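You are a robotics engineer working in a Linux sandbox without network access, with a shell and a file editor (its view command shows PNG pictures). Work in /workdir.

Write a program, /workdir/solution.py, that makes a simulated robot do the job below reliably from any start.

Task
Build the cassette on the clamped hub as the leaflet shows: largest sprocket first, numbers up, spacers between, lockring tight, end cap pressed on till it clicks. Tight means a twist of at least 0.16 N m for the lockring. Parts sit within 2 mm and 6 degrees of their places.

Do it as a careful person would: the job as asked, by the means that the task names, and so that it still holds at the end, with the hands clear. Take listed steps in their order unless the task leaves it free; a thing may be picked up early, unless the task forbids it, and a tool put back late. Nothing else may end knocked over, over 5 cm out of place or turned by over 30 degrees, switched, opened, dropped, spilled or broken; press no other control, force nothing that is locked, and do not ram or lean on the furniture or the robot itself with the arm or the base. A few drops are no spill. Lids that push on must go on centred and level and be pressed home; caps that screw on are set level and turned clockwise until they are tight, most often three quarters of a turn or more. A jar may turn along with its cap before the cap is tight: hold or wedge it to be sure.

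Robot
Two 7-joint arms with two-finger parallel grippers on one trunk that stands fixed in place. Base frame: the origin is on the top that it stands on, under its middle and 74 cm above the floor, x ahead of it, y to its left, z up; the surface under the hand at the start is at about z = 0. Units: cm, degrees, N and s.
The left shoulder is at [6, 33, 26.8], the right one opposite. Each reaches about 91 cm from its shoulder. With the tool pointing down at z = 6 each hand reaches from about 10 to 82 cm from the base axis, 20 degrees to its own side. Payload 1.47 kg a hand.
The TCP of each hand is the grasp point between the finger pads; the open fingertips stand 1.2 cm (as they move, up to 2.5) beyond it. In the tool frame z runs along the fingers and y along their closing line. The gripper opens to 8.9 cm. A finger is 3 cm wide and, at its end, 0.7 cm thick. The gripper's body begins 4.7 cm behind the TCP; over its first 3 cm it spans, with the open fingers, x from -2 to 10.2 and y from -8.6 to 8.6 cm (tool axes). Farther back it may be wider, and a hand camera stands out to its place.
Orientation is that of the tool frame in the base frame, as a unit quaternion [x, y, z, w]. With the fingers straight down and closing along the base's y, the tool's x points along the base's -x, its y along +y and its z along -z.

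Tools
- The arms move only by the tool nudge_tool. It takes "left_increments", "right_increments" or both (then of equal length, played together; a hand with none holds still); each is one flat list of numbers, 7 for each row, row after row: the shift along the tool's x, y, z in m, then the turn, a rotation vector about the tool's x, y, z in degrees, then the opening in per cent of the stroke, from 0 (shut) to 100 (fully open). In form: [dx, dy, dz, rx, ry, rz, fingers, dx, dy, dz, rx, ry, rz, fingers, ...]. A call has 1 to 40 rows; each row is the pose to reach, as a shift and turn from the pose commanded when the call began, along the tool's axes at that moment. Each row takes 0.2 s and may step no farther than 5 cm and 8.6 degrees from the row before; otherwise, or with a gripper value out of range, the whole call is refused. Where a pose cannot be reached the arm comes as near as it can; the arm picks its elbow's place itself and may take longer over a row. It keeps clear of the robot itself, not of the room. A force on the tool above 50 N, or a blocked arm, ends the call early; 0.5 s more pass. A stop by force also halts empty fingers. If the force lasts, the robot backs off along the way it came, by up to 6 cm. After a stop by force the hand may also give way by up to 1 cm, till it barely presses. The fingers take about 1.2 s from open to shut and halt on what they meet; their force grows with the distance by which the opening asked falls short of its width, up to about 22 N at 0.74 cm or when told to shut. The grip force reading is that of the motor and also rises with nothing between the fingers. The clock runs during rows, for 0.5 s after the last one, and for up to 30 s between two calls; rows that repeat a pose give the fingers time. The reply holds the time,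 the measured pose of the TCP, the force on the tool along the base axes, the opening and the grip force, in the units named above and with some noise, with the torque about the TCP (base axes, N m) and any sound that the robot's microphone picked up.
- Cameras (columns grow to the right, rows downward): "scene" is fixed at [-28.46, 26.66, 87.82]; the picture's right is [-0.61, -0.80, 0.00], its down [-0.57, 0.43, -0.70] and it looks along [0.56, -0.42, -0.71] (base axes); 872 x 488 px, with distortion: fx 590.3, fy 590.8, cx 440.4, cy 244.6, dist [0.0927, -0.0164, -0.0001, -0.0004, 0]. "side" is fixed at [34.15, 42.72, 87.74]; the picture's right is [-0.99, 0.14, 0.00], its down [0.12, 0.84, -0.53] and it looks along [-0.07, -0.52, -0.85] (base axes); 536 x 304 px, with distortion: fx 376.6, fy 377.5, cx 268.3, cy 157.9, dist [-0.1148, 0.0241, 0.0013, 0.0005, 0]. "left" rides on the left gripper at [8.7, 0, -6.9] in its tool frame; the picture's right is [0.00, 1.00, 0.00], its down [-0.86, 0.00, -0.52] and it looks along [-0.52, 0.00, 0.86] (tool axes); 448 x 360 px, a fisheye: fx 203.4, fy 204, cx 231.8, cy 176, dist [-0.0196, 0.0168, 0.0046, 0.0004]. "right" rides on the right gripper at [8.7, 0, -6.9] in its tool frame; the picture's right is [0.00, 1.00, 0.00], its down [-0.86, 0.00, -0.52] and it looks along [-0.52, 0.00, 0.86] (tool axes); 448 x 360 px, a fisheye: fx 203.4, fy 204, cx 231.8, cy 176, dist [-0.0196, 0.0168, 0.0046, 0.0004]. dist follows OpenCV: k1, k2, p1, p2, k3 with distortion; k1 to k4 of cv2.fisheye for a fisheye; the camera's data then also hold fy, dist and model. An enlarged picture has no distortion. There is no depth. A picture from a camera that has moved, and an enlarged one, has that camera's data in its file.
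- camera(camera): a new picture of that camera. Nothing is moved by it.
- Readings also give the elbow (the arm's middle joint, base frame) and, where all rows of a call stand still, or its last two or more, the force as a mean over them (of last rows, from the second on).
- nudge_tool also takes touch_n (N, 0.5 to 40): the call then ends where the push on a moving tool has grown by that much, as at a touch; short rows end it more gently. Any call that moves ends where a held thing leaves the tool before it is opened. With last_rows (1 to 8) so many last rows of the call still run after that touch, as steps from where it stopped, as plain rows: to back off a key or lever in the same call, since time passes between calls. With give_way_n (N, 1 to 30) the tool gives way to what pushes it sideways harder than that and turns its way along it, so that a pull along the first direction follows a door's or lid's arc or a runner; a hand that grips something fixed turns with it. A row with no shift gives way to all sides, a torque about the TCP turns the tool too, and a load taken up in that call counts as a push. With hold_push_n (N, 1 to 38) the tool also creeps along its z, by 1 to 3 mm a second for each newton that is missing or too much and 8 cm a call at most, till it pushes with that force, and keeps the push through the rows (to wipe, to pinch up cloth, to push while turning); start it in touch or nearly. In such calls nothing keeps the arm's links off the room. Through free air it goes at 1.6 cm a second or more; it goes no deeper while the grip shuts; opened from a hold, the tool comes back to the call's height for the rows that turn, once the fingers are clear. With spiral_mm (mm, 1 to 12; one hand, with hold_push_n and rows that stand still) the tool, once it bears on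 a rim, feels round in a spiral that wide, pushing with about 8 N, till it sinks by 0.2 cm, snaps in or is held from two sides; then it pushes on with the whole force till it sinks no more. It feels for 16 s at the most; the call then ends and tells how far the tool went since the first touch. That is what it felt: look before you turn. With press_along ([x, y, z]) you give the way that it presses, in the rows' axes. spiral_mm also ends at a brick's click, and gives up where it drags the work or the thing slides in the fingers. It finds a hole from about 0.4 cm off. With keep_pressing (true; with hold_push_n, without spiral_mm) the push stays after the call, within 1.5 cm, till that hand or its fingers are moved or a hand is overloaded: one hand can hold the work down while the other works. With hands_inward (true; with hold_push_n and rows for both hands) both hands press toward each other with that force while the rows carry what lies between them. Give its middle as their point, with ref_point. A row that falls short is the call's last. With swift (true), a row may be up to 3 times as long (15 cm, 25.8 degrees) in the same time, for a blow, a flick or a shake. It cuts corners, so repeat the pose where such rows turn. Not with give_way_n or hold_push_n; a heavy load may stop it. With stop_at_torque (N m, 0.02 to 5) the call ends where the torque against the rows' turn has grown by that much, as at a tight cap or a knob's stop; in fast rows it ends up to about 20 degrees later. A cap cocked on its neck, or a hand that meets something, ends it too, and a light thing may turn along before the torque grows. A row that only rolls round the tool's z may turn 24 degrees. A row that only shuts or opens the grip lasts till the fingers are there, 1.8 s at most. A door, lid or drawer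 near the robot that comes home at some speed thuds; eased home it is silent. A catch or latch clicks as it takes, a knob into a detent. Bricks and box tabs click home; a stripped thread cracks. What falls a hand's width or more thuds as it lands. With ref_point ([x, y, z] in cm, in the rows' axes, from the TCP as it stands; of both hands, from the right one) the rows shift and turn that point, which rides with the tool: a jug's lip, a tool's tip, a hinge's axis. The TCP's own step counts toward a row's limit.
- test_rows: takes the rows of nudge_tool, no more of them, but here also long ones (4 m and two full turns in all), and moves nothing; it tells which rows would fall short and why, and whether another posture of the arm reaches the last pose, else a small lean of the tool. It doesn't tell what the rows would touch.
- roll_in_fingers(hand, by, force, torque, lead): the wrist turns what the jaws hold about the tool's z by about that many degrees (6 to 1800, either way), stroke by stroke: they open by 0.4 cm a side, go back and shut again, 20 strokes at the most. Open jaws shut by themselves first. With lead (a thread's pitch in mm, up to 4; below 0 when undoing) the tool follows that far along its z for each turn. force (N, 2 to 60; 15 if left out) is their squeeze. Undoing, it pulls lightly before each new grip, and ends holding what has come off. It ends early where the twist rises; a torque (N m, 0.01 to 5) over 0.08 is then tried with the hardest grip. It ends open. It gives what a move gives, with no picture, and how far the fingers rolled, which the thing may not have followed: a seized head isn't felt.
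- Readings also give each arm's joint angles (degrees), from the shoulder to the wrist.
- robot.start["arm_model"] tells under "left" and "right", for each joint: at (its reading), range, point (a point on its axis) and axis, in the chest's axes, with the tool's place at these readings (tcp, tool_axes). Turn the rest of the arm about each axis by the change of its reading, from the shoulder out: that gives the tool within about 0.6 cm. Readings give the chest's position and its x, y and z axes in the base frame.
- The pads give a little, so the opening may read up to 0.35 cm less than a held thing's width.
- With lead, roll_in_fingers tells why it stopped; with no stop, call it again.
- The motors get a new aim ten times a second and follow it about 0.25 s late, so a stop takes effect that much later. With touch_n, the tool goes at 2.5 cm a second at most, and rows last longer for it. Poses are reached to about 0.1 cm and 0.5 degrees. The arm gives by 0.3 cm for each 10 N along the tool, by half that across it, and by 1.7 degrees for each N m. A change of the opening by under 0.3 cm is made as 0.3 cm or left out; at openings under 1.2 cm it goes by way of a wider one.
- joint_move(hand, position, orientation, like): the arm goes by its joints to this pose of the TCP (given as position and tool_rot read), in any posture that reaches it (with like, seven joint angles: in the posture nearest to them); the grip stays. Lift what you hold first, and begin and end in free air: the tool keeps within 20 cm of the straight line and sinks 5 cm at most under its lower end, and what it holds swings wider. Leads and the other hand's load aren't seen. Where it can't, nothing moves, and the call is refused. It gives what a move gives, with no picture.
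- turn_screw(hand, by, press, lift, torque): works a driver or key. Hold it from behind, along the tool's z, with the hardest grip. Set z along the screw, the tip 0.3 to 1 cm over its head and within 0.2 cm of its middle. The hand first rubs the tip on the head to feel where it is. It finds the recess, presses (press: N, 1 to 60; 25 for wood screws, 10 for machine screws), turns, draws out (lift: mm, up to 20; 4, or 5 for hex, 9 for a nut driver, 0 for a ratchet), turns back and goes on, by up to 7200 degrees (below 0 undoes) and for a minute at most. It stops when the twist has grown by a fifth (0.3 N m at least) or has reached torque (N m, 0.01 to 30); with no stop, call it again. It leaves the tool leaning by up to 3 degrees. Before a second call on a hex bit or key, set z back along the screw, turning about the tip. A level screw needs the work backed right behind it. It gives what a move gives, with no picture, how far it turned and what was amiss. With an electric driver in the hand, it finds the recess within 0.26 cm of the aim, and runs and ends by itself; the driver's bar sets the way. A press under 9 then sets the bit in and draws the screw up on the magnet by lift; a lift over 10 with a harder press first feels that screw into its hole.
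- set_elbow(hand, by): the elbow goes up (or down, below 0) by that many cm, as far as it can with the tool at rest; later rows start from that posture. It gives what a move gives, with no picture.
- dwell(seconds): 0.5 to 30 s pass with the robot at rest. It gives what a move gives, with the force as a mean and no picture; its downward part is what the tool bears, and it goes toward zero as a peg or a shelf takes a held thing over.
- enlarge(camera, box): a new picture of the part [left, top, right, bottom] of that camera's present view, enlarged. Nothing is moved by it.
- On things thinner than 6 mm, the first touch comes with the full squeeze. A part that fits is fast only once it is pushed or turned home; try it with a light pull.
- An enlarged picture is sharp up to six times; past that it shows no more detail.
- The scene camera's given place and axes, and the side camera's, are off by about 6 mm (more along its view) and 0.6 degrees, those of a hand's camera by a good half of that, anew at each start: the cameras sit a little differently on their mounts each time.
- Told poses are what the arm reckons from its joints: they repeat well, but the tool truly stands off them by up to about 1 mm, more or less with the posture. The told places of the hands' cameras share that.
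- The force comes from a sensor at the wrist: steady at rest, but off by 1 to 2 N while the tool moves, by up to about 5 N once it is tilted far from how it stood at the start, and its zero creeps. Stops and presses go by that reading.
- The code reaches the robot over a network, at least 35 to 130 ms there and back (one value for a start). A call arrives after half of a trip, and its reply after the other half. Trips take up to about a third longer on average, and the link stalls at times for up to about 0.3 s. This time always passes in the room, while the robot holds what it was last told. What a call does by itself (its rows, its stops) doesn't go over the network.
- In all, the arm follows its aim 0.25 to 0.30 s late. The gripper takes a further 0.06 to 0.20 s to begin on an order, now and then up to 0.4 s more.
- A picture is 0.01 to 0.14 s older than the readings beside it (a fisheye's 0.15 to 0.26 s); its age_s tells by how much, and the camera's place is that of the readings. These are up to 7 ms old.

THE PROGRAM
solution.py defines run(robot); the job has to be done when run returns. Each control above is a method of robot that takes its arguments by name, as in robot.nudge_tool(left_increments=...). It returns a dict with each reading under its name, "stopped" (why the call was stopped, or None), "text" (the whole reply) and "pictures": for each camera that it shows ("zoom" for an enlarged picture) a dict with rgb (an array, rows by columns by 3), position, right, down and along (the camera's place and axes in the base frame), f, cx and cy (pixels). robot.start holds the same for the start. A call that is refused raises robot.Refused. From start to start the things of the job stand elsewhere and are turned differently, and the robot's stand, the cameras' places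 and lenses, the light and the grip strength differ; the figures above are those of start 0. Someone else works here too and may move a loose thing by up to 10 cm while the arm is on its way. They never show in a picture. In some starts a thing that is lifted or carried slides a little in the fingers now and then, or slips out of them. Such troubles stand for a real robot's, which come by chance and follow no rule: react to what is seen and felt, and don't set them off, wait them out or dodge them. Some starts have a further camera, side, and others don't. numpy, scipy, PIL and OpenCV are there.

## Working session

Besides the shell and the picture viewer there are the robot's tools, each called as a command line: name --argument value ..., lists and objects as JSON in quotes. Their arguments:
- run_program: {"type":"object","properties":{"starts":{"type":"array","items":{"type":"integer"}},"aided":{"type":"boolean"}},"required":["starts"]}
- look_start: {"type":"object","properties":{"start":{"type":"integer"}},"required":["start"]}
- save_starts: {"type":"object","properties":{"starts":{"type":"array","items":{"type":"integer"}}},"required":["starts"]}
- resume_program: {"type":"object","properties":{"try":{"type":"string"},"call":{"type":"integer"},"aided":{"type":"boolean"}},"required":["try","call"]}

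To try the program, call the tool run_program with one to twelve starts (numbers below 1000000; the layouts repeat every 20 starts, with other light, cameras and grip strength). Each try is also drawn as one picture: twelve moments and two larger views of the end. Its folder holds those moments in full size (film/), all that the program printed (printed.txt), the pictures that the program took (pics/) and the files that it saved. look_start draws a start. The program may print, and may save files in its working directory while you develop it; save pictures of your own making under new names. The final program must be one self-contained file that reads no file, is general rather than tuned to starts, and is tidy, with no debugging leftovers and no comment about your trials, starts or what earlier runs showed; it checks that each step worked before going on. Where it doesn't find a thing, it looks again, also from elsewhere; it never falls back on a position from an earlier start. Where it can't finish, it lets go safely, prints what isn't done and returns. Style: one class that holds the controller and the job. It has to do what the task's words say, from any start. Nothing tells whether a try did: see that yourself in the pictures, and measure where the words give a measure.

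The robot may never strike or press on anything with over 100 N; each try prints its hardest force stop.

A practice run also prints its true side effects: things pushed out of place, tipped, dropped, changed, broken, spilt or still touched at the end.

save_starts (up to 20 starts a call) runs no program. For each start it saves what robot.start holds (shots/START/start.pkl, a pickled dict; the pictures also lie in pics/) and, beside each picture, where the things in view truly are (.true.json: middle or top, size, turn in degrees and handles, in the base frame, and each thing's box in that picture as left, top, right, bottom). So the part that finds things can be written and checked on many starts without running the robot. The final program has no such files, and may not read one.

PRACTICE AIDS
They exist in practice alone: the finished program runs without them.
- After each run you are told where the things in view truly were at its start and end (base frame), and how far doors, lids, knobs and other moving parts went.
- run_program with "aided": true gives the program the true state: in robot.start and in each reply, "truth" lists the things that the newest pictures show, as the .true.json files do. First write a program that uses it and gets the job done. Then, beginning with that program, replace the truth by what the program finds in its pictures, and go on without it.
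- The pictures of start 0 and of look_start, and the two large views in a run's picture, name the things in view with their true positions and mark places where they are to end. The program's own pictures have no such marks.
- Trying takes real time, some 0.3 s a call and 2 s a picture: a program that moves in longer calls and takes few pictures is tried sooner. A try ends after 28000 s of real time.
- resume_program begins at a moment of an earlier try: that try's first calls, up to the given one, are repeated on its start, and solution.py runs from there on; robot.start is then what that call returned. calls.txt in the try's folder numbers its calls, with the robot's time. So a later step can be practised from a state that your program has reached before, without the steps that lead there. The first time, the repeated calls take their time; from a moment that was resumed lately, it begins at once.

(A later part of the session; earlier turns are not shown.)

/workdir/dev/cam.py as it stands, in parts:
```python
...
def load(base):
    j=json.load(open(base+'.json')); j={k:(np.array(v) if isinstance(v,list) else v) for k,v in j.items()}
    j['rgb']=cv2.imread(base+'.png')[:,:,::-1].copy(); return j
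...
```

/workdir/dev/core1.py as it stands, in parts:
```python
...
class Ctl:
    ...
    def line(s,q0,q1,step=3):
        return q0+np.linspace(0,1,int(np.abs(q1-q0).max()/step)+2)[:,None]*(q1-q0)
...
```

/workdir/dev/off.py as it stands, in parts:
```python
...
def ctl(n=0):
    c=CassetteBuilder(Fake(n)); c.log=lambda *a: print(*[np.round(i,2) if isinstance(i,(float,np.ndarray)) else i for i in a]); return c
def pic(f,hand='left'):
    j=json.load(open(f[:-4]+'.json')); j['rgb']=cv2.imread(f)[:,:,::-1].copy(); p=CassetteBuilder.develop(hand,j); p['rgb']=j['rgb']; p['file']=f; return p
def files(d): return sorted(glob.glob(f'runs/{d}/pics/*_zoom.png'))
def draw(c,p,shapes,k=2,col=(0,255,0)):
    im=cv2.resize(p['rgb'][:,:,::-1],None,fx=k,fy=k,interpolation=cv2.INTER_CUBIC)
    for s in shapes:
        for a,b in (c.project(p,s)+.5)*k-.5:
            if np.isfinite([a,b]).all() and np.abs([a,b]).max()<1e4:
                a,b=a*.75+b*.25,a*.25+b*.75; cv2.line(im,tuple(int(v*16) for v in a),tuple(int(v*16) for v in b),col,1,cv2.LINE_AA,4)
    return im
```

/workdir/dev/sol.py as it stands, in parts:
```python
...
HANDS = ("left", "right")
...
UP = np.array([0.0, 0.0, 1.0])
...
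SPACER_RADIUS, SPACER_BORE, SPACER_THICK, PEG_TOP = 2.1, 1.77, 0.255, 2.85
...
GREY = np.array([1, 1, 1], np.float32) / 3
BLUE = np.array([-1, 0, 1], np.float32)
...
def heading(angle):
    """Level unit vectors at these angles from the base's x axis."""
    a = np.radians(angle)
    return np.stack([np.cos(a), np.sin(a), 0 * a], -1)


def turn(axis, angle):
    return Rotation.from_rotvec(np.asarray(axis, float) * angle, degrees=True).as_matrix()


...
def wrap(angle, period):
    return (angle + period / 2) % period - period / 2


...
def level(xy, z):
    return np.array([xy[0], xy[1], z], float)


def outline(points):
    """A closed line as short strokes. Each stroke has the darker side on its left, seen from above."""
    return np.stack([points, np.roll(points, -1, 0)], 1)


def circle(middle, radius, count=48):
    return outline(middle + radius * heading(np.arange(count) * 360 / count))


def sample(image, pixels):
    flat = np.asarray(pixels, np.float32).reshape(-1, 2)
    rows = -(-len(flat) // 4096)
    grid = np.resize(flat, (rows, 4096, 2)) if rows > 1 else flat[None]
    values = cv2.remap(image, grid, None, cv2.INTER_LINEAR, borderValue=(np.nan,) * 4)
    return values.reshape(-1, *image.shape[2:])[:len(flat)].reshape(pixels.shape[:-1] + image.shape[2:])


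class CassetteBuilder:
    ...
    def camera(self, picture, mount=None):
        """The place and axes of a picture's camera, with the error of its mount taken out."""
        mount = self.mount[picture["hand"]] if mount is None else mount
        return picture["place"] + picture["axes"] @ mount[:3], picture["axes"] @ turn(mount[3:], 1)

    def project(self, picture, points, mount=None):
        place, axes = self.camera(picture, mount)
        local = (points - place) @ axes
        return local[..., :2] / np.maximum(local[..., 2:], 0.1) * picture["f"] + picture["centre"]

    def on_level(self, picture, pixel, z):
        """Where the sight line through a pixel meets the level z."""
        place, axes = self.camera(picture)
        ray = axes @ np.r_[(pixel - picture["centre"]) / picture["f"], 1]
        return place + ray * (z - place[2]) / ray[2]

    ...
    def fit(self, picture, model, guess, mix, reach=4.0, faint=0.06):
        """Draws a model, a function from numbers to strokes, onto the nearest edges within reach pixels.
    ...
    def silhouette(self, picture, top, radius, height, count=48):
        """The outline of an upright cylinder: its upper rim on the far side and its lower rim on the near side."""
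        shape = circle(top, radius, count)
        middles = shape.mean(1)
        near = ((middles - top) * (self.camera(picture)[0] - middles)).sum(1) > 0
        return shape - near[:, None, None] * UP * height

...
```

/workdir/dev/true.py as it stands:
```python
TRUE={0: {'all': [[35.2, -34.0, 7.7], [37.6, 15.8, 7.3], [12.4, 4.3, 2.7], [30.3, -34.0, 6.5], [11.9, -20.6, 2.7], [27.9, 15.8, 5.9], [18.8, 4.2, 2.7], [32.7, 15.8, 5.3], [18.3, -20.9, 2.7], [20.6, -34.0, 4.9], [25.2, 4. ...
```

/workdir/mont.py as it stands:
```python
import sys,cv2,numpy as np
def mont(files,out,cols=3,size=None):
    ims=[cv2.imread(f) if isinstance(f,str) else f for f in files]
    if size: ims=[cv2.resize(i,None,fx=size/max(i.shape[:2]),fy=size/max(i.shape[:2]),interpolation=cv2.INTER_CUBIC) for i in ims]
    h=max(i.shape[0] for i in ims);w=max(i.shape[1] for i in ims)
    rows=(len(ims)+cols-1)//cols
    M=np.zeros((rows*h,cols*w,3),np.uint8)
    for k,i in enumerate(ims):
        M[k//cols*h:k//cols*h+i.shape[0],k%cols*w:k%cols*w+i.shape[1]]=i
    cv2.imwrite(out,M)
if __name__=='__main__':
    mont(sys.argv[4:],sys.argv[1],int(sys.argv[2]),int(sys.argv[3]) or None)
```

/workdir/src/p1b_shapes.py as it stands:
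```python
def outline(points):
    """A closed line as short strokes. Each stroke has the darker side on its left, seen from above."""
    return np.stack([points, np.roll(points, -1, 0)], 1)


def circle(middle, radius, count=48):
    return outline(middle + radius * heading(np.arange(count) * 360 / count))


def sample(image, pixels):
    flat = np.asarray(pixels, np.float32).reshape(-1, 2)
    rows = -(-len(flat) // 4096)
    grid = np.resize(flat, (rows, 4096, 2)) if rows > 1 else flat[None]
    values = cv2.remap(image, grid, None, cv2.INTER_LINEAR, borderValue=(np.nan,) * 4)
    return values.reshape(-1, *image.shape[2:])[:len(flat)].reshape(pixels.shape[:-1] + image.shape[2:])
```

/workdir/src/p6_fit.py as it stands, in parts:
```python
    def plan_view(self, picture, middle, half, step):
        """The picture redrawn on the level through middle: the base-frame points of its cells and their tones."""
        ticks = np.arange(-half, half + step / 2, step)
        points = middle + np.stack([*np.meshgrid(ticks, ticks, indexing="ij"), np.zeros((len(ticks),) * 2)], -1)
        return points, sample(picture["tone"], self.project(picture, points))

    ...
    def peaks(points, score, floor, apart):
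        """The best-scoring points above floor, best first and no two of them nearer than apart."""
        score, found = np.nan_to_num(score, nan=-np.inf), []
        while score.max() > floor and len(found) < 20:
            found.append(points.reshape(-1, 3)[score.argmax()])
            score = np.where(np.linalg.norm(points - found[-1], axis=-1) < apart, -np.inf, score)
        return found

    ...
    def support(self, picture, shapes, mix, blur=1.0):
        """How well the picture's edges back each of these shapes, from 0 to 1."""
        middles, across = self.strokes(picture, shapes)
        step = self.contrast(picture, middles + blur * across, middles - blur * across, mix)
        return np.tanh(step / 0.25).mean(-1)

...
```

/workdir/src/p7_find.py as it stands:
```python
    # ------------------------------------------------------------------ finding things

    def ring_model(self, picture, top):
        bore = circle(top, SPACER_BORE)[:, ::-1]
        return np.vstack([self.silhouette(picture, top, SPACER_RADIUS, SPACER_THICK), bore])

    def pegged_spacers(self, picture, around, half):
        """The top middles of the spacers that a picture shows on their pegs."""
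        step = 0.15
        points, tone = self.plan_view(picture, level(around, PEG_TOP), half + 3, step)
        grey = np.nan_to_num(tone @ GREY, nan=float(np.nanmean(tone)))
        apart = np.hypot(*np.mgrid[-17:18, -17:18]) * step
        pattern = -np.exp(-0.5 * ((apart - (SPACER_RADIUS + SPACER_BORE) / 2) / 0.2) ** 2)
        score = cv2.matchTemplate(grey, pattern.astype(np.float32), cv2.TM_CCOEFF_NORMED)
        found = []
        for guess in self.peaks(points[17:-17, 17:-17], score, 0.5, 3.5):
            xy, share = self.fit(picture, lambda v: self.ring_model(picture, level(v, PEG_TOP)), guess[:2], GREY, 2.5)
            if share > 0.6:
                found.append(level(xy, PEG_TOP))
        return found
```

View /workdir/v/a.png

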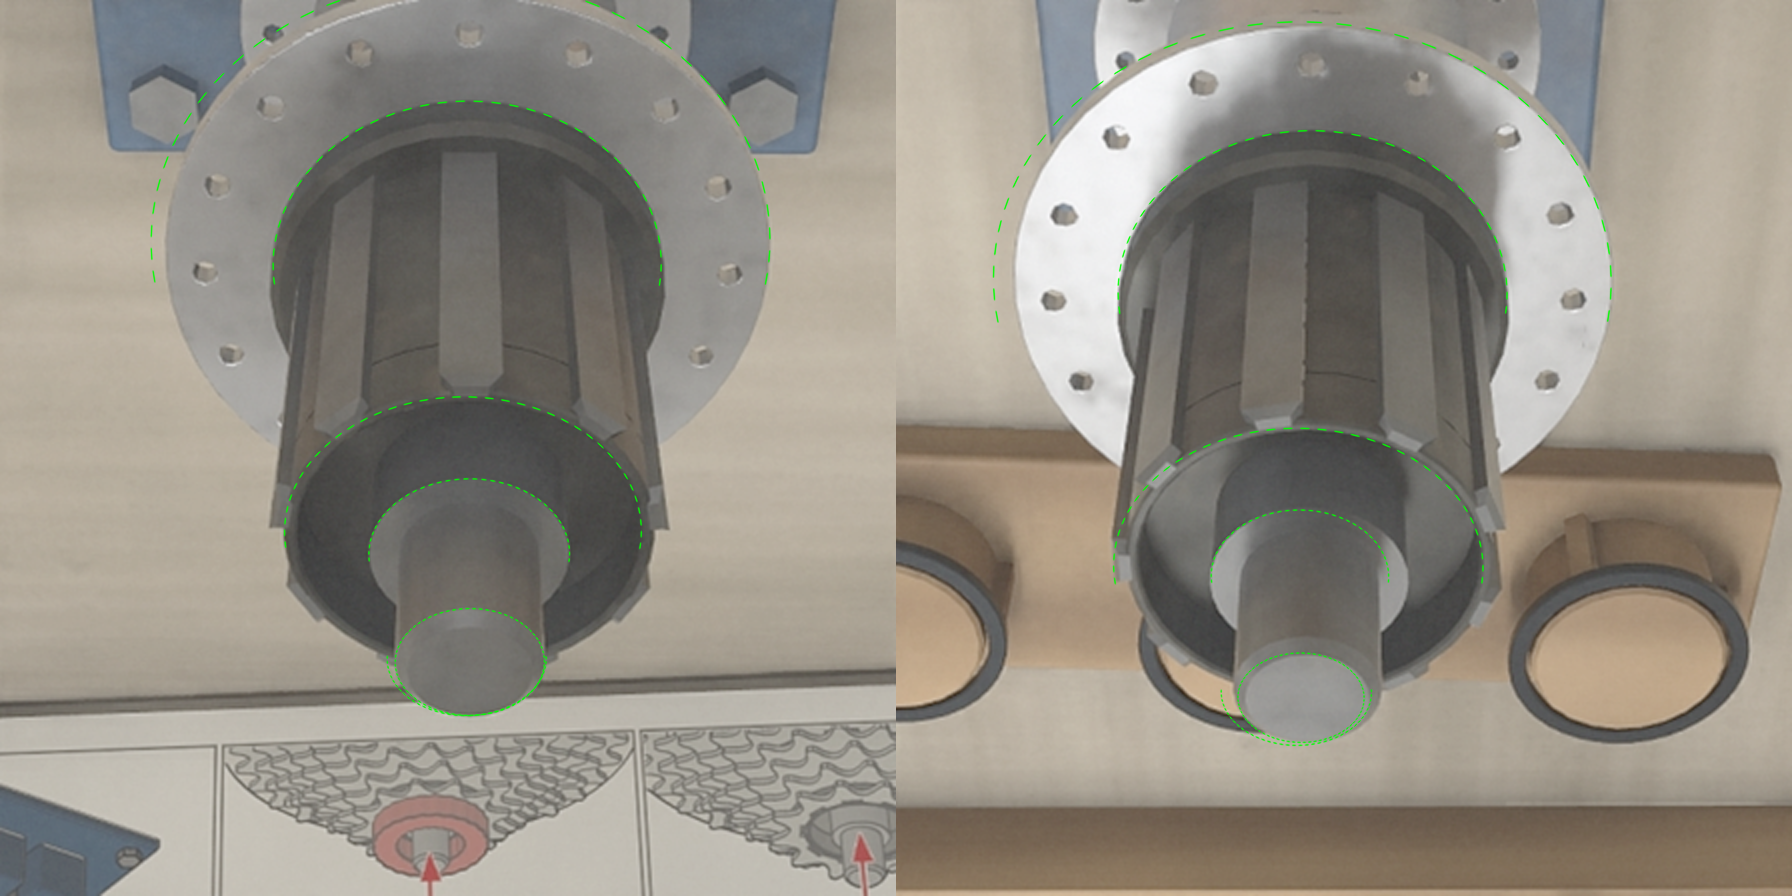

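```bash
cd /workdir; cat > dev/t4.py <<'EOF'
from off import *
M={3:{'left':[0.03,0.09,0.1,0.2,0.13,0.13],'right':[-0.41,-0.09,-.8,-0.04,-0.18,-0.27]},4:{'left':[0.24,-0.19,-0.7,0.28,0.29,-0.03],'right':[0.18,-0.03,-0.3,-0.51,0.34,0.29]},16:{'left':[0.2,-0.18,-0.55,0.2,0.32,-0.14],'right':[-0.17,0.05,-0.6,-0.04,0.17,-0.14]}}
ims=[]
for n in (3,16):
    c=ctl(n); c.mount={h:np.array(v) for h,v in M[n].items()}; P=[pic(f) for f in files(f'014_start{n}')]
    R=[p for p in P if 450<p['f']<600 and p['place'][2]>36.5]
    for p,h,ks in zip(R,('right','left'),([0,2,7,5,9],[1,4,3,6,8])):
        p['hand']=h; pl=TRUE[n]['plates']; mid=np.mean([pl[k][0] for k in ks],0); nn=np.array(pl[ks[0]][1]); sd=np.cross(UP,nn)
        g=np.arange(-15,15,.0625); X=level(mid,2)-nn*g[::-1,None,None]*1+sd*g[None,:,None]
        im=np.nan_to_num(np.exp(sample(p['tone'],c.project(p,X)))-10); im=np.clip(im*1.3,0,255).astype(np.uint8)[:,:,::-1].copy()
        for v in range(-14,15,2): cv2.line(im,(240+16*v,0),(240+16*v,10),(0,0,255)); cv2.line(im,(0,240+16*v),(10,240+16*v),(0,0,255))
        ims.append(im); print(n,h,[np.round([(np.array(pl[k][0])-mid)@nn,(np.array(pl[k][0])-mid)@sd],2).tolist() for k in ks])
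        def rect(v):
            a=turn(UP,v[2])@nn; b=np.cross(UP,a); m=level(mid,2)+nn*v[0]+sd*v[1]; C=[m+a*v[3]*i+b*v[4]*j for i,j in ((1,-1),(1,1),(-1,1),(-1,-1))]
            return outline(np.vstack([np.linspace(C[i],C[(i+1)%4],16,endpoint=False) for i in range(4)]))
        print(c.fit(p,rect,[0,0,0,11.5,5.4],BLUE,8,.03))
mont(ims,'v/a.png',4)
EOF
python3 dev/t4.py
```

```text
3 right [[-9.7, 0.02], [-4.79, 0.06], [0.01, 0.01], [4.82, -0.04], [9.65, -0.05]]
(array([-0.04,  0.01, -0.06, 11.59,  5.78]), 0.6875)
3 left [[-9.66, 0.0], [-4.76, 0.0], [-0.06, 0.0], [4.84, 0.0], [9.64, 0.0]]
(array([ 0.15,  0.04, -0.07, 11.42,  5.6 ]), 0.828125)
16 right [[-9.71, 0.12], [-4.8, -0.01], [0.01, -0.03], [4.83, -0.05], [9.67, -0.05]]
(array([ 0.08, -0.06, -0.13, 11.58,  5.76]), 0.671875)
16 left [[-9.66, 0.0], [-4.76, 0.0], [-0.06, 0.0], [4.84, 0.0], [9.64, 0.0]]
(array([ 0.2 , -0.1 ,  0.04, 11.39,  5.59]), 0.828125)
```

View /workdir/v/a.png

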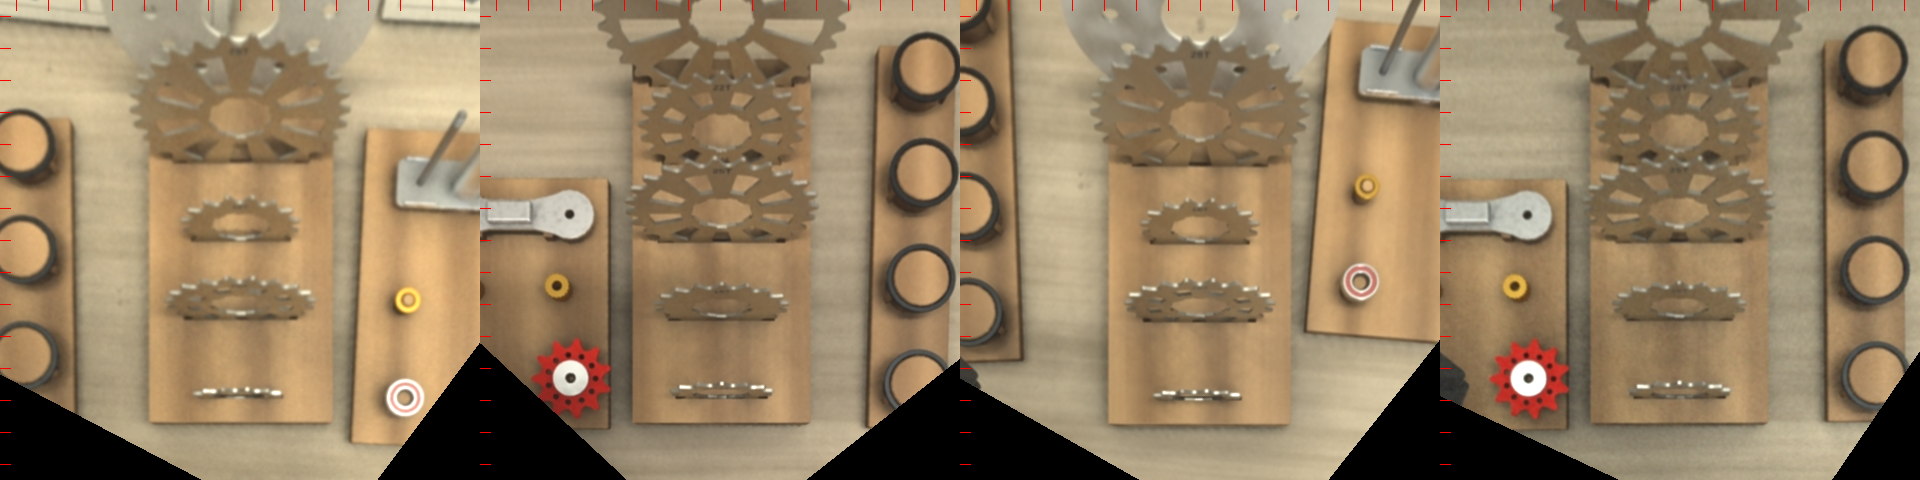

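```bash
cd /workdir; cat > dev/t5.py <<'EOF'
from off import *
c=ctl(0); p=pic('runs/011_start0/pics/050_zoom.png','right'); c.mount['right']=np.array([.16,.37,-0.04,0,.2,-.07])
m=c.on_level(p,np.array([432,427.])*448/900,15.3)
def polar(m,r,a): return sample(p['tone'],c.project(p,m+r[None,:,None]*heading(a)[:,None]))
a=np.arange(0,360,.125); r=np.arange(5.6,7.3,.01)
for it in range(3):
    G=polar(m,r,a)@GREY; thr=(G[:,:20].mean(1)+G[:,-20:].mean(1))/2; R=r[0]+.01*(G>thr[:,None]).sum(1); ok=(abs(wrap(a-130,360))>40)&(G[:,:20].mean(1)-G[:,-20:].mean(1)>.25)
    A=np.c_[np.ones(len(a)),heading(a)[:,:2],heading(32*a)[:,:2],heading(64*a)[:,:2]]; k=np.linalg.lstsq(A[ok],R[ok],rcond=None)[0]; m=m+[k[1],k[2],0]
ph=np.degrees(np.arctan2(k[4],k[3]))/32; u=wrap(a-ph,11.25)/11.25
print(m,k,ph); print([(round(b,2),round(float(np.median(R[ok&(abs(abs(u)-b)<.02)])),2)) for b in np.arange(0,.51,.05)])
p2=pic('runs/011_start0/pics/049_zoom.png','right')
a=np.arange(0,360,.25); r=np.arange(1.5,2.1,.004); G=sample(p2['tone'],c.project(p2,m+r[None,:,None]*heading(a)[:,None]))@GREY
R=r[-1]-.004*(G>G[:,-5:].mean(1)[:,None]-.45)[:,::-1].cumprod(1).sum(1); u=wrap(a,40)
print([(b,round(float(np.median(R[abs(u-b)<.5])),3)) for b in np.arange(-20,20.1,2)])
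G=polar(m,np.arange(1.9,6.1,.02),np.arange(-20,20.1,.5)+280)@GREY; W=G<np.median(G[:2],0)-.2
print('window r',1.9+.02*np.nonzero(W[40])[0][[0,-1]],'half angles',[(round(1.9+.02*j,1),W[:,j].sum()*.25) for j in (30,60,100,140,170)])
EOF
python3 dev/t5.py | sed 's/np.float64//g'
```

```text
[25.86 -8.93 15.3 ] [6.5  0.   0.   0.3  0.01 0.05 0.01] 0.08474359998206436
[((0.0), 6.84), ((0.05), 6.83), ((0.1), 6.78), ((0.15), 6.68), ((0.2), 6.53), ((0.25), 6.43), ((0.3), 6.37), ((0.35), 6.3), ((0.4), 6.27), ((0.45), 6.25), ((0.5), 6.24)]
[((-20.0), 1.656), ((-18.0), 1.656), ((-16.0), 1.66), ((-14.0), 1.664), ((-12.0), 1.672), ((-10.0), 1.68), ((-8.0), 1.804), ((-6.0), 1.8), ((-4.0), 1.792), ((-2.0), 1.788), ((0.0), 1.784), ((2.0), 1.788), ((4.0), 1.788), ((6.0), 1.796), ((8.0), 1.8), ((10.0), 1.788), ((12.0), 1.676), ((14.0), 1.668), ((16.0), 1.66), ((18.0), 1.66), ((20.0), 1.656)]
window r [2.3  5.64] half angles [(2.5, (10.0)), (3.1, (10.0)), (3.9, (10.0)), (4.7, (10.0)), (5.3, (10.0))]
```

```bash
cd /workdir; cat > dev/t6.py <<'EOF'
from off import *
c=ctl(0); p=pic('runs/011_start0/pics/050_zoom.png','right'); c.mount['right']=np.array([.16,.37,-0.04,0,.2,-.07]); print(p['place'],p['f'])
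X=[]
for t in TRUE[0]['sp']+[[31.1,-21.5,0]]:
    v,sh=c.fit(p,lambda v:c.silhouette(p,level(v,PEG_TOP),v[2],.255),[*t[:2],2.1],GREY,6)
    w,s2=c.fit(p,lambda v:circle(level(v,PEG_TOP),v[2])[:,::-1],[*v[:2],1.75],GREY,3)
    if sh>.4: print(t,v,round(sh,2),w,round(s2,2))
print([t for t in json.load(open('shots/0/pics/000_scene.true.json'))['things']][:3])
for n in range(20):
    S=np.array(TRUE[n]['sp']); D=np.linalg.norm(S[:,None]-S[None],axis=2); print(D[(D>18)&(D<20)][:1],end='')
EOF
python3 dev/t6.py
```

```text
[25.8  -8.99 33.35] 469.7
[25.2, 4.2, 2.7] [25.02  4.38  2.12] 0.79 [25.01  4.41  1.69] 1.0
[24.7, -21.2, 2.7] [ 24.62 -21.31   2.12] 0.73 [ 24.61 -21.34   1.7 ] 0.79
[31.6, 4.2, 2.7] [31.51  4.4   2.11] 0.44 [31.51  4.4   1.71] 0.54
[31.1, -21.5, 0] [ 31.09 -21.58   2.11] 0.77 [ 31.1  -21.61   1.71] 1.0
[{'name': 'spoke guard', 'centre': [35.2, -34.0, 7.7], 'size': [14.2, 14.2, 0.2], 'yaw': -90.0, 'tilt': 88, 'foot_top_z': [0.6, 14.8], 'box': [453, 177, 509, 239]}, {'name': 'shiny thirty-two-tooth sprocket', 'centre': [37.6, 15.8, 7.3], 'size': [13.4, 13.4, 0.2], 'yaw': -90.0, 'tilt': 88, 'foot_top_z': [0.6, 14.0], 'box': [198, 295, 279, 362]}, {'name': 'sprocket spacer', 'centre': [12.4, 4.3, 2.7], 'size': [4.2, 4.2, 0.3], 'yaw': -90.0, 'tilt': 0, 'foot_top_z': [2.6, 2.9], 'box': [375, 402, 402, 428]}]
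[19.2][19.21][19.1][19.21][19.2][19.2][19.18][19.2][19.24][19.21][19.13][19.21][19.3][19.2][19.22][19.28][19.2][19.17][19.2][19.9]
```

```bash
cd /workdir/src; cat > p0b_parts.py <<'EOF'
# The plates in their order: teeth (0 for the spoke guard) and outer radius.
PLATES = [(0, 7.1)] + [(n, 0.635 / np.sin(np.pi / n) + 0.22) for n in (32, 28, 25, 22, 20, 18, 16, 14, 12)]
PLATE_THICK, SPLINE_PITCH = 0.18, 40
RACK_HALF, RACK_TOP, SLOT_FLOOR, SLOT_PITCH = (11.55, 5.65), 2.0, 0.6, 4.83
SPACER_RADIUS, SPACER_BORE, SPACER_THICK, PEG_TOP = 2.1, 1.72, 0.255, 2.85
FLANGE_RADIUS, FLANGE_TOP, SHOULDER_TOP, BODY_TOP, AXLE_TOP = 3.1, 10.3, 10.6, 14.6, 16.2

# Mixes of the logarithms of red, green and blue.
GREY = np.array([1, 1, 1], np.float32) / 3
BLUE = np.array([-1, 0, 1], np.float32)
RED = np.array([1, -0.5, -0.5], np.float32)
EITHER = np.array([GREY, BLUE])
EOF
cat >> p1b_shapes.py <<'EOF'
def bore_shape():
    """A sprocket's splined bore, with a notch along x."""
    corners = [(-20, 1.623), (-9.7, 1.648), (-9.4, 1.774), (-3, 1.752), (3, 1.752), (9.4, 1.774), (9.7, 1.648)]
    angles, radii = np.transpose([(a + k, r) for k in range(0, 360, SPLINE_PITCH) for a, r in corners])
    return outline(heading(angles) * radii[:, None])


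def rim_shape(k):
    """The outer edge of a plate, with a gap between two teeth along y."""
    teeth, radius = PLATES[k]
    if not teeth:
        return circle(np.zeros(3), radius, 120)
    steps, drops = (0, 0.2, 0.3, 0.41, 0.59, 0.7, 0.8), (0.58, 0.48, 0.3, 0.03, 0.03, 0.3, 0.48)
    angles = 90 + 360 * (np.arange(teeth)[:, None] + steps).ravel() / teeth
    return outline(heading(angles) * (radius - np.tile(drops, teeth))[:, None])


def plate_shape(k):
    """All edges of a plate, each with the metal on its left."""
    teeth, radius = PLATES[k]
    holes = [bore_shape() if teeth else circle(np.zeros(3), 2.05)]
    if teeth >= 20:
        radii = np.linspace(2.25, radius - 1.17, 5)[:, None]
        holes += [outline(np.vstack([radii * heading(a - 10), radii[::-1] * heading(a + 10)]))
                  for a in range(0, 360, SPLINE_PITCH)]
    return np.vstack([rim_shape(k)] + [hole[:, ::-1] for hole in holes])


def rack_shape(x, y, yaw):
    corners = np.array([(1, -1, 0), (1, 1, 0), (-1, 1, 0), (-1, -1, 0), (1, -1, 0)]) * (*RACK_HALF, 0)
    points = np.vstack([np.linspace(a, b, 16, endpoint=False) for a, b in zip(corners, corners[1:])])
    return outline(points @ turn(UP, yaw).T + [x, y, RACK_TOP])


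def grid(half, step):
    ticks = np.arange(-half, half + step / 2, step)
    return np.stack([*np.meshgrid(ticks, ticks, indexing="ij"), np.zeros((len(ticks),) * 2)], -1)


EOF
python3 - <<'EOF'
s=open('p6_fit.py').read()
s=s.replace('''        ticks = np.arange(-half, half + step / 2, step)
        points = middle + np.stack([*np.meshgrid(ticks, ticks, indexing="ij"), np.zeros((len(ticks),) * 2)], -1)
''','''        points = middle + grid(half, step)
''')
open('p6_fit.py','w').write(s)
EOF
cat >> p7_find.py <<'EOF'
    def hub_model(self, picture, xy, rise=0.0, flange=True):
        """The circles of the hub as seen from above; rise lifts them, to allow for the camera's height."""
        rings = [(0.855, 14.8, -1), (0.593, 16.1, 1), (0.5, AXLE_TOP, -1)] + [(FLANGE_RADIUS, FLANGE_TOP, -1)] * flange
        return np.vstack([circle(level(xy, z + rise), radius)[:, ::way] for radius, z, way in rings])

    def bare_hub(self, picture, guess, half):
        """The hub's axis and how much nearer it looks than it should, in a picture from above; None if not there."""
        spots = level(guess, 0) + grid(half, 0.1).reshape(-1, 3)
        flange = circle(UP * FLANGE_TOP, FLANGE_RADIUS)[:, ::-1]
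        spot = spots[self.support(picture, flange + spots[:, None, None], GREY, 0.2 * picture["f"] / 24).argmax()]
        values, _ = self.fit(picture, lambda v: flange + v, spot, GREY, 10)
        values, share = self.fit(picture, lambda v: self.hub_model(picture, v, v[2]), values, GREY, 3)
        return values if share > 0.6 else None

    def spline_phase(self, picture, xy, rise):
        """The bearing of one of the hub's splines, from the bright spots that their ends make."""
        angles = np.arange(360)
        ring = np.array([1.63, 1.66])[:, None, None] * heading(angles) + level(xy, BODY_TOP + rise)
        tone = (sample(picture["tone"], self.project(picture, ring)) @ GREY).mean(0)
        return np.angle(tone @ np.exp(2j * np.pi * angles / SPLINE_PITCH), deg=True) * SPLINE_PITCH / 360

    def rack_guesses(self, pictures):
        """Places and yaws of the wooden boards that may be racks, nearest to the hub first."""
        step = 0.3
        views = [self.plan_view(picture, level(self.hub, RACK_TOP), 51, step) for picture in pictures]
        blue = np.ma.masked_invalid([tone @ BLUE for _, tone in views])
        wood = np.clip((np.ma.median(blue, (1, 2))[:, None, None] - blue) / 0.25, 0, 1).mean(0).filled(0)
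        yaws, scores = np.arange(-45, 46, 3), []
        for yaw in yaws:
            out = (np.abs(grid(14.4, step) @ turn(UP, yaw))[..., :2] - RACK_HALF).max(-1)
            inside, margin = out < 0, (out > 0.2) & (out < 1.2)
            scores.append(cv2.filter2D(wood.astype(np.float32), -1, inside / inside.sum() - margin / margin.sum()))
        points = np.dstack([views[0][0][..., :2], yaws[np.argmax(scores, 0)] / 1000])
        found = [p * [1, 1, 1000] for p in self.peaks(points, np.max(scores, 0), 0.35, 9)]
        return sorted(found, key=lambda p: np.linalg.norm(p[:2] - self.hub[:2]))

    def racked_model(self, picture, k, foot, yaw):
        """The edges that show of a plate that stands in a slot with its numbered face toward this yaw."""
        face = heading(yaw)
        middle = level(foot, SLOT_FLOOR + PLATES[k][1])
        shape = plate_shape(k) @ np.array([-UP, np.cross(UP, face), face]) + middle
        sight = self.camera(picture)[0] - middle
        toward = face * np.sign(sight @ face) * PLATE_THICK / 2
        flank = np.cross(shape[:, 1] - shape[:, 0], face) @ sight > 0
        return np.vstack([shape + toward, shape[flank] - toward]), np.r_[shape, shape[flank]][:, :, 2].min(1) > RACK_TOP

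EOF
cd ..; cat > dev/t7.py <<'EOF'
from off import *
ims=[]
def calibrate(c,h,W,Z):
    rings=[];obs=[];hub=[]
    for p in W:
        for r in c.pegged_spacers(p,c.hub,25):
            d=[np.linalg.norm(r-x) for x in rings]
            if not d or min(d)>2.5: rings.append(r); d.append(0)
            obs.append((p,int(np.argmin(d)),c.project(p,r)))
    for p in Z:
        v=c.bare_hub(p,c.hub,1.5); hub.append((p,c.project(p,c.hub_model(p,v,v[2])[::12,0]))); print('   ',v,c.spline_phase(p,v,v[2]),end='')
    def res(v):
        X=np.c_[v[8:].reshape(-1,2),[PEG_TOP]*len(rings)]
        e=[(c.project(p,X[k],v[:6])-u)/p['f']*35/0.1 for p,k,u in obs]; e2=[(c.project(p,c.hub_model(p,v[6:8])[::12,0],v[:6])-u)/p['f']*22/0.03 for p,u in hub]
        return np.r_[np.ravel(e),np.ravel(e2),v[:3]/.5,v[3:6]/.4]
    r=least_squares(res,np.r_[np.zeros(6),c.hub[:2],np.array(rings)[:,:2].ravel()]); X=r.x[8:].reshape(-1,2); c.mount[h]=r.x[:6]
    T=np.array(TRUE[n]['sp']);E=np.array([x-T[np.linalg.norm(T[:,:2]-x,axis=1).argmin(),:2] for x in X]); E=E[np.linalg.norm(E,axis=1)<1.5]
    print('\n',n,h,r.x[:6],'hub',r.x[6:8],'err',E.mean(0),E.std(0))
HUBS={0:(26,-9),3:(26,-4),4:(36,16),16:(36,-14)}
def setup(n_):
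    global n; n=n_
    c=ctl(n); c.hub=np.array([*HUBS[n],0.]); P=[pic(f) for f in files(f'014_start{n}')]
    k=[i for i,p in enumerate(P) if p['f']<300]
    for i,p in enumerate(P): p['hand']='left' if i==0 or i>=k[4] else 'right'
    W=[P[i] for i in k]; Z=[P[i+1] for i in k[2:]]
    for h in HANDS: calibrate(c,h,[p for p in W if p['hand']==h],[p for p in Z if p['hand']==h])
    return c,P,W
if __name__=='__main__':
  for n in (0,3,4,16):
    c,P,W=setup(n)
    t=time.time(); G=c.rack_guesses(W); print(np.array(G),time.time()-t)
    R=[p for p in P if 450<p['f']<600 and p['place'][2]>36.5]
    for p,ks in zip(R,([0,2,7,5,9],[1,4,3,6,8])):
        pl=TRUE[n]['plates']; mid=np.mean([pl[k][0] for k in ks],0); g=min(G,key=lambda g:np.linalg.norm(g[:2]-mid[:2]))
        v,sh=c.fit(p,lambda v:rack_shape(*v),g,BLUE,8,.03); print(' rack',v,round(sh,2),'true',mid[:2],np.degrees(np.arctan2(-pl[ks[0]][1][1],-pl[ks[0]][1][0])).round())
        S=np.zeros((5,10));sp=grid(.15,.075).reshape(-1,3);shp=[]
        for j in range(5):
            foot=level(v,0)+heading(v[2])*SLOT_PITCH*(2-j)
            for k in range(10):
                m,ok=c.racked_model(p,k,foot,v[2]+180); S[j,k]=c.support(p,m[ok]+sp[:,None,None],EITHER).max()
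            k=ks[j]; m,ok=c.racked_model(p,k,foot,v[2]+180); w,sh=c.fit(p,lambda w:m[ok]+level(w,0),[0,0],EITHER,2.5); shp.append(m[ok]+level(w,0))
            print('   ',k,S[j],'OK' if S[j].argmax()==k else 'BAD',round(sh,2),foot[:2]+w-pl[k][0][:2])
        if n==3: ims.append(draw(c,p,shp,2))
  mont(ims,'v/a.png',2)
EOF
python3 dev/t7.py
```

```text
    [25.81 -9.05 -0.87] -19.910746936033927    [26.07 -9.02 -0.84] 19.993919252440513
 0 left [-0.06  0.12 -0.85 -0.09  0.13  0.08] hub [25.93 -8.96] err [0.17 0.04] [0.06 0.08]
    [25.99 -9.23  0.36] 11.409802909038316    [25.89 -8.63  0.31] 16.209794199439006
 0 right [ 0.1   0.26  0.32 -0.15  0.23 -0.01] hub [25.77 -8.96] err [-0.04  0.02] [0.04 0.03]
[[ 24.8 -32.7   0. ]
 [ 27.8  15.3   0. ]] 0.313448429107666
 rack [ 24.71 -32.7    0.34] 0.05 true [ 25.45 -34.  ] 0.0
    0 [0.18 0.15 0.16 0.17 0.18 0.19 0.21 0.27 0.26 0.19] BAD 0.13 [-0.75  1.32]
    2 [0.24 0.25 0.23 0.23 0.29 0.3  0.35 0.39 0.33 0.36] BAD 0.17 [-0.77  1.37]
    7 [0.31 0.19 0.2  0.21 0.3  0.31 0.28 0.29 0.27 0.33] BAD 0.2 [-0.67  1.29]
    5 [0.32 0.19 0.28 0.32 0.32 0.32 0.34 0.31 0.36 0.44] BAD 0.26 [-0.65  1.34]
    9 [0.33 0.22 0.23 0.27 0.32 0.34 0.37 0.36 0.34 0.33] BAD 0.18 [-0.64  1.18]
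 rack [28.06 15.73  0.21] 0.47 true [27.9  15.76] 0.0
    1 [0.28 0.58 0.2  0.23 0.27 0.32 0.31 0.32 0.34 0.35] OK 0.5 [0.18 0.09]
    4 [0.18 0.2  0.24 0.26 0.48 0.35 0.25 0.33 0.3  0.26] OK 0.54 [0.19 0.07]
    3 [0.22 0.18 0.29 0.45 0.32 0.28 0.31 0.34 0.33 0.39] OK 0.45 [0.21 0.04]
    6 [0.32 0.19 0.15 0.17 0.22 0.3  0.47 0.38 0.26 0.21] OK 0.56 [0.15 0.09]
    8 [0.28 0.18 0.2  0.24 0.3  0.35 0.34 0.49 0.56 0.53] OK 0.47 [0.19 0.08]
    [25.82 -4.17  0.41] 10.371780837685517    [25.83 -4.08  0.38] -19.708897264226326
 3 left [0.02 0.02 0.39 0.09 0.1  0.11] hub [25.8  -4.13] err [ 0.05 -0.12] [0.01 0.03]
    [25.35 -4.1  -0.27] 0.2449417030728184    [26.22 -4.37 -0.32] 9.720416303162159
 3 right [-0.5  -0.25 -0.34 -0.26  0.    0.  ] hub [25.86 -3.98] err [ 0.14 -0.02] [0.03 0.05]
[[ 28.1 -27.7   0. ]
 [ 25.7  20.3   0. ]] 0.3168776035308838
 rack [ 28.09 -27.77   2.8 ] 0.28 true [ 28.01 -28.69] 3.0
    0 [0.2  0.13 0.15 0.14 0.17 0.18 0.2  0.23 0.26 0.32] BAD 0.19 [0.03 0.91]
    2 [0.12 0.17 0.22 0.24 0.24 0.23 0.22 0.22 0.28 0.33] BAD 0.16 [0.07 1.05]
    7 [0.23 0.18 0.18 0.18 0.2  0.23 0.24 0.27 0.29 0.28] BAD 0.17 [0.03 0.95]
    5 [0.31 0.2  0.18 0.25 0.3  0.31 0.36 0.33 0.34 0.31] BAD 0.23 [0.08 0.9 ]
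    9 [0.21 0.14 0.18 0.22 0.28 0.34 0.37 0.48 0.51 0.59] OK 0.37 [0.04 1.08]
 rack [25.53 20.85 -0.1 ] 0.47 true [25.44 21.  ] 0.0
    1 [0.25 0.59 0.19 0.23 0.27 0.31 0.3  0.31 0.33 0.34] OK 0.5 [ 0.13 -0.09]
    4 [0.18 0.19 0.24 0.26 0.49 0.35 0.25 0.33 0.33 0.27] OK 0.5 [ 0.13 -0.09]
    3 [0.19 0.2  0.3  0.49 0.35 0.3  0.31 0.33 0.31 0.34] OK 0.52 [ 0.07 -0.11]
    6 [0.23 0.19 0.16 0.16 0.19 0.28 0.45 0.34 0.23 0.21] OK 0.5 [ 0.1  -0.12]
    8 [0.32 0.24 0.22 0.25 0.3  0.35 0.34 0.5  0.56 0.59] BAD 0.51 [ 0.04 -0.12]
    [36.25 16.08 -0.29] 19.744304855806885    [35.5  16.18 -0.21] -15.686365751690982
 4 left [ 0.16 -0.36 -0.28 -0.03  0.31 -0.07] hub [35.85 15.91] err [ 0.08 -0.07] [0.03 0.04]
    [35.51 16.01  0.07] -19.418665472923298    [35.81 16.32  0.  ] -18.35258886870479
 4 right [ 0.07  0.03 -0.01 -0.32  0.42  0.31] hub [35.75 16.08] err [-0.1   0.14] [0.03 0.03]
[[35.4 39.7  0. ]
 [37.5 -7.7  0. ]] 0.24246788024902344
 rack [37.81 -8.   -0.9 ] 0.5 true [37.79 -8.16] -1.0
    0 [0.47 0.12 0.15 0.14 0.17 0.17 0.15 0.19 0.23 0.33] OK 0.53 [-0.01  0.14]
    2 [0.12 0.17 0.49 0.26 0.2  0.23 0.23 0.28 0.29 0.29] OK 0.5 [-0.04  0.09]
    7 [0.17 0.18 0.19 0.2  0.18 0.23 0.31 0.54 0.38 0.22] OK 0.62 [0.05 0.14]
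    5 [0.23 0.23 0.18 0.24 0.4  0.48 0.4  0.4  0.39 0.32] OK 0.5 [0.01 0.11]
    9 [0.15 0.14 0.17 0.23 0.31 0.34 0.34 0.41 0.59 0.72] OK 0.45 [-0.06  0.07]
 rack [35.51 39.7  -0.02] 0.28 true [35.44 41.  ] 0.0
    1 [0.2  0.26 0.24 0.29 0.27 0.29 0.29 0.3  0.31 0.38] BAD 0.19 [ 0.06 -1.31]
    4 [0.26 0.24 0.23 0.25 0.28 0.27 0.3  0.32 0.28 0.24] BAD 0.24 [ 0.16 -1.26]
    3 [0.26 0.21 0.26 0.28 0.3  0.32 0.32 0.32 0.34 0.33] BAD 0.21 [-0.02 -1.23]
    6 [0.34 0.17 0.16 0.18 0.24 0.26 0.24 0.26 0.29 0.29] BAD 0.17 [ 0.   -1.22]
    8 [0.26 0.17 0.21 0.25 0.33 0.37 0.42 0.43 0.44 0.49] BAD 0.29 [ 0.02 -1.24]
    [ 36.28 -14.02  -0.2 ] 19.856506494679103    [ 35.72 -13.62  -0.2 ] -0.982841052271787
 16 left [ 0.21 -0.27 -0.21  0.03  0.23 -0.05] hub [ 35.88 -13.98] err [0.07 0.03] [0.02 0.05]
    [ 35.64 -14.09  -0.26] 19.01581533216985    [ 35.89 -14.03  -0.29] 19.875283637190122
 16 right [-0.16  0.08 -0.28 -0.01  0.11 -0.03] hub [ 35.75 -13.99] err [-0.08  0.  ] [0.04 0.04]
[[ 35.4  10.3   0. ]
 [ 30.  -38.    9. ]] 0.29056811332702637
 rack [ 30.17 -38.17  10.11] 0.06 true [ 30.52 -39.12] 5.0
    0 [0.15 0.12 0.13 0.18 0.18 0.17 0.18 0.2  0.23 0.2 ] BAD 0.08 [-0.45  1.89]
    2 [0.12 0.18 0.21 0.2  0.23 0.25 0.24 0.33 0.35 0.32] BAD 0.18 [-0.34  1.37]
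    7 [0.23 0.17 0.2  0.18 0.2  0.25 0.3  0.27 0.28 0.25] BAD 0.23 [-0.34  0.93]
    5 [0.23 0.18 0.2  0.28 0.37 0.32 0.33 0.36 0.36 0.38] BAD 0.29 [-0.31  0.45]
    9 [0.19 0.19 0.24 0.27 0.32 0.38 0.4  0.45 0.54 0.64] OK 0.46 [-0.22  0.05]
 rack [35.56 11.   -0.  ] 0.44 true [35.44 11.  ] 0.0
    1 [0.25 0.58 0.22 0.26 0.28 0.32 0.3  0.33 0.35 0.36] OK 0.5 [0.12 0.07]
    4 [0.25 0.19 0.24 0.26 0.46 0.34 0.26 0.32 0.32 0.28] OK 0.54 [0.16 0.06]
    3 [0.24 0.2  0.29 0.45 0.32 0.29 0.31 0.31 0.3  0.32] OK 0.49 [0.13 0.04]
    6 [0.26 0.21 0.18 0.18 0.21 0.29 0.45 0.36 0.25 0.21] OK 0.57 [0.14 0.05]
    8 [0.31 0.25 0.23 0.26 0.3  0.35 0.34 0.48 0.54 0.55] BAD 0.45 [0.08 0.04]
```

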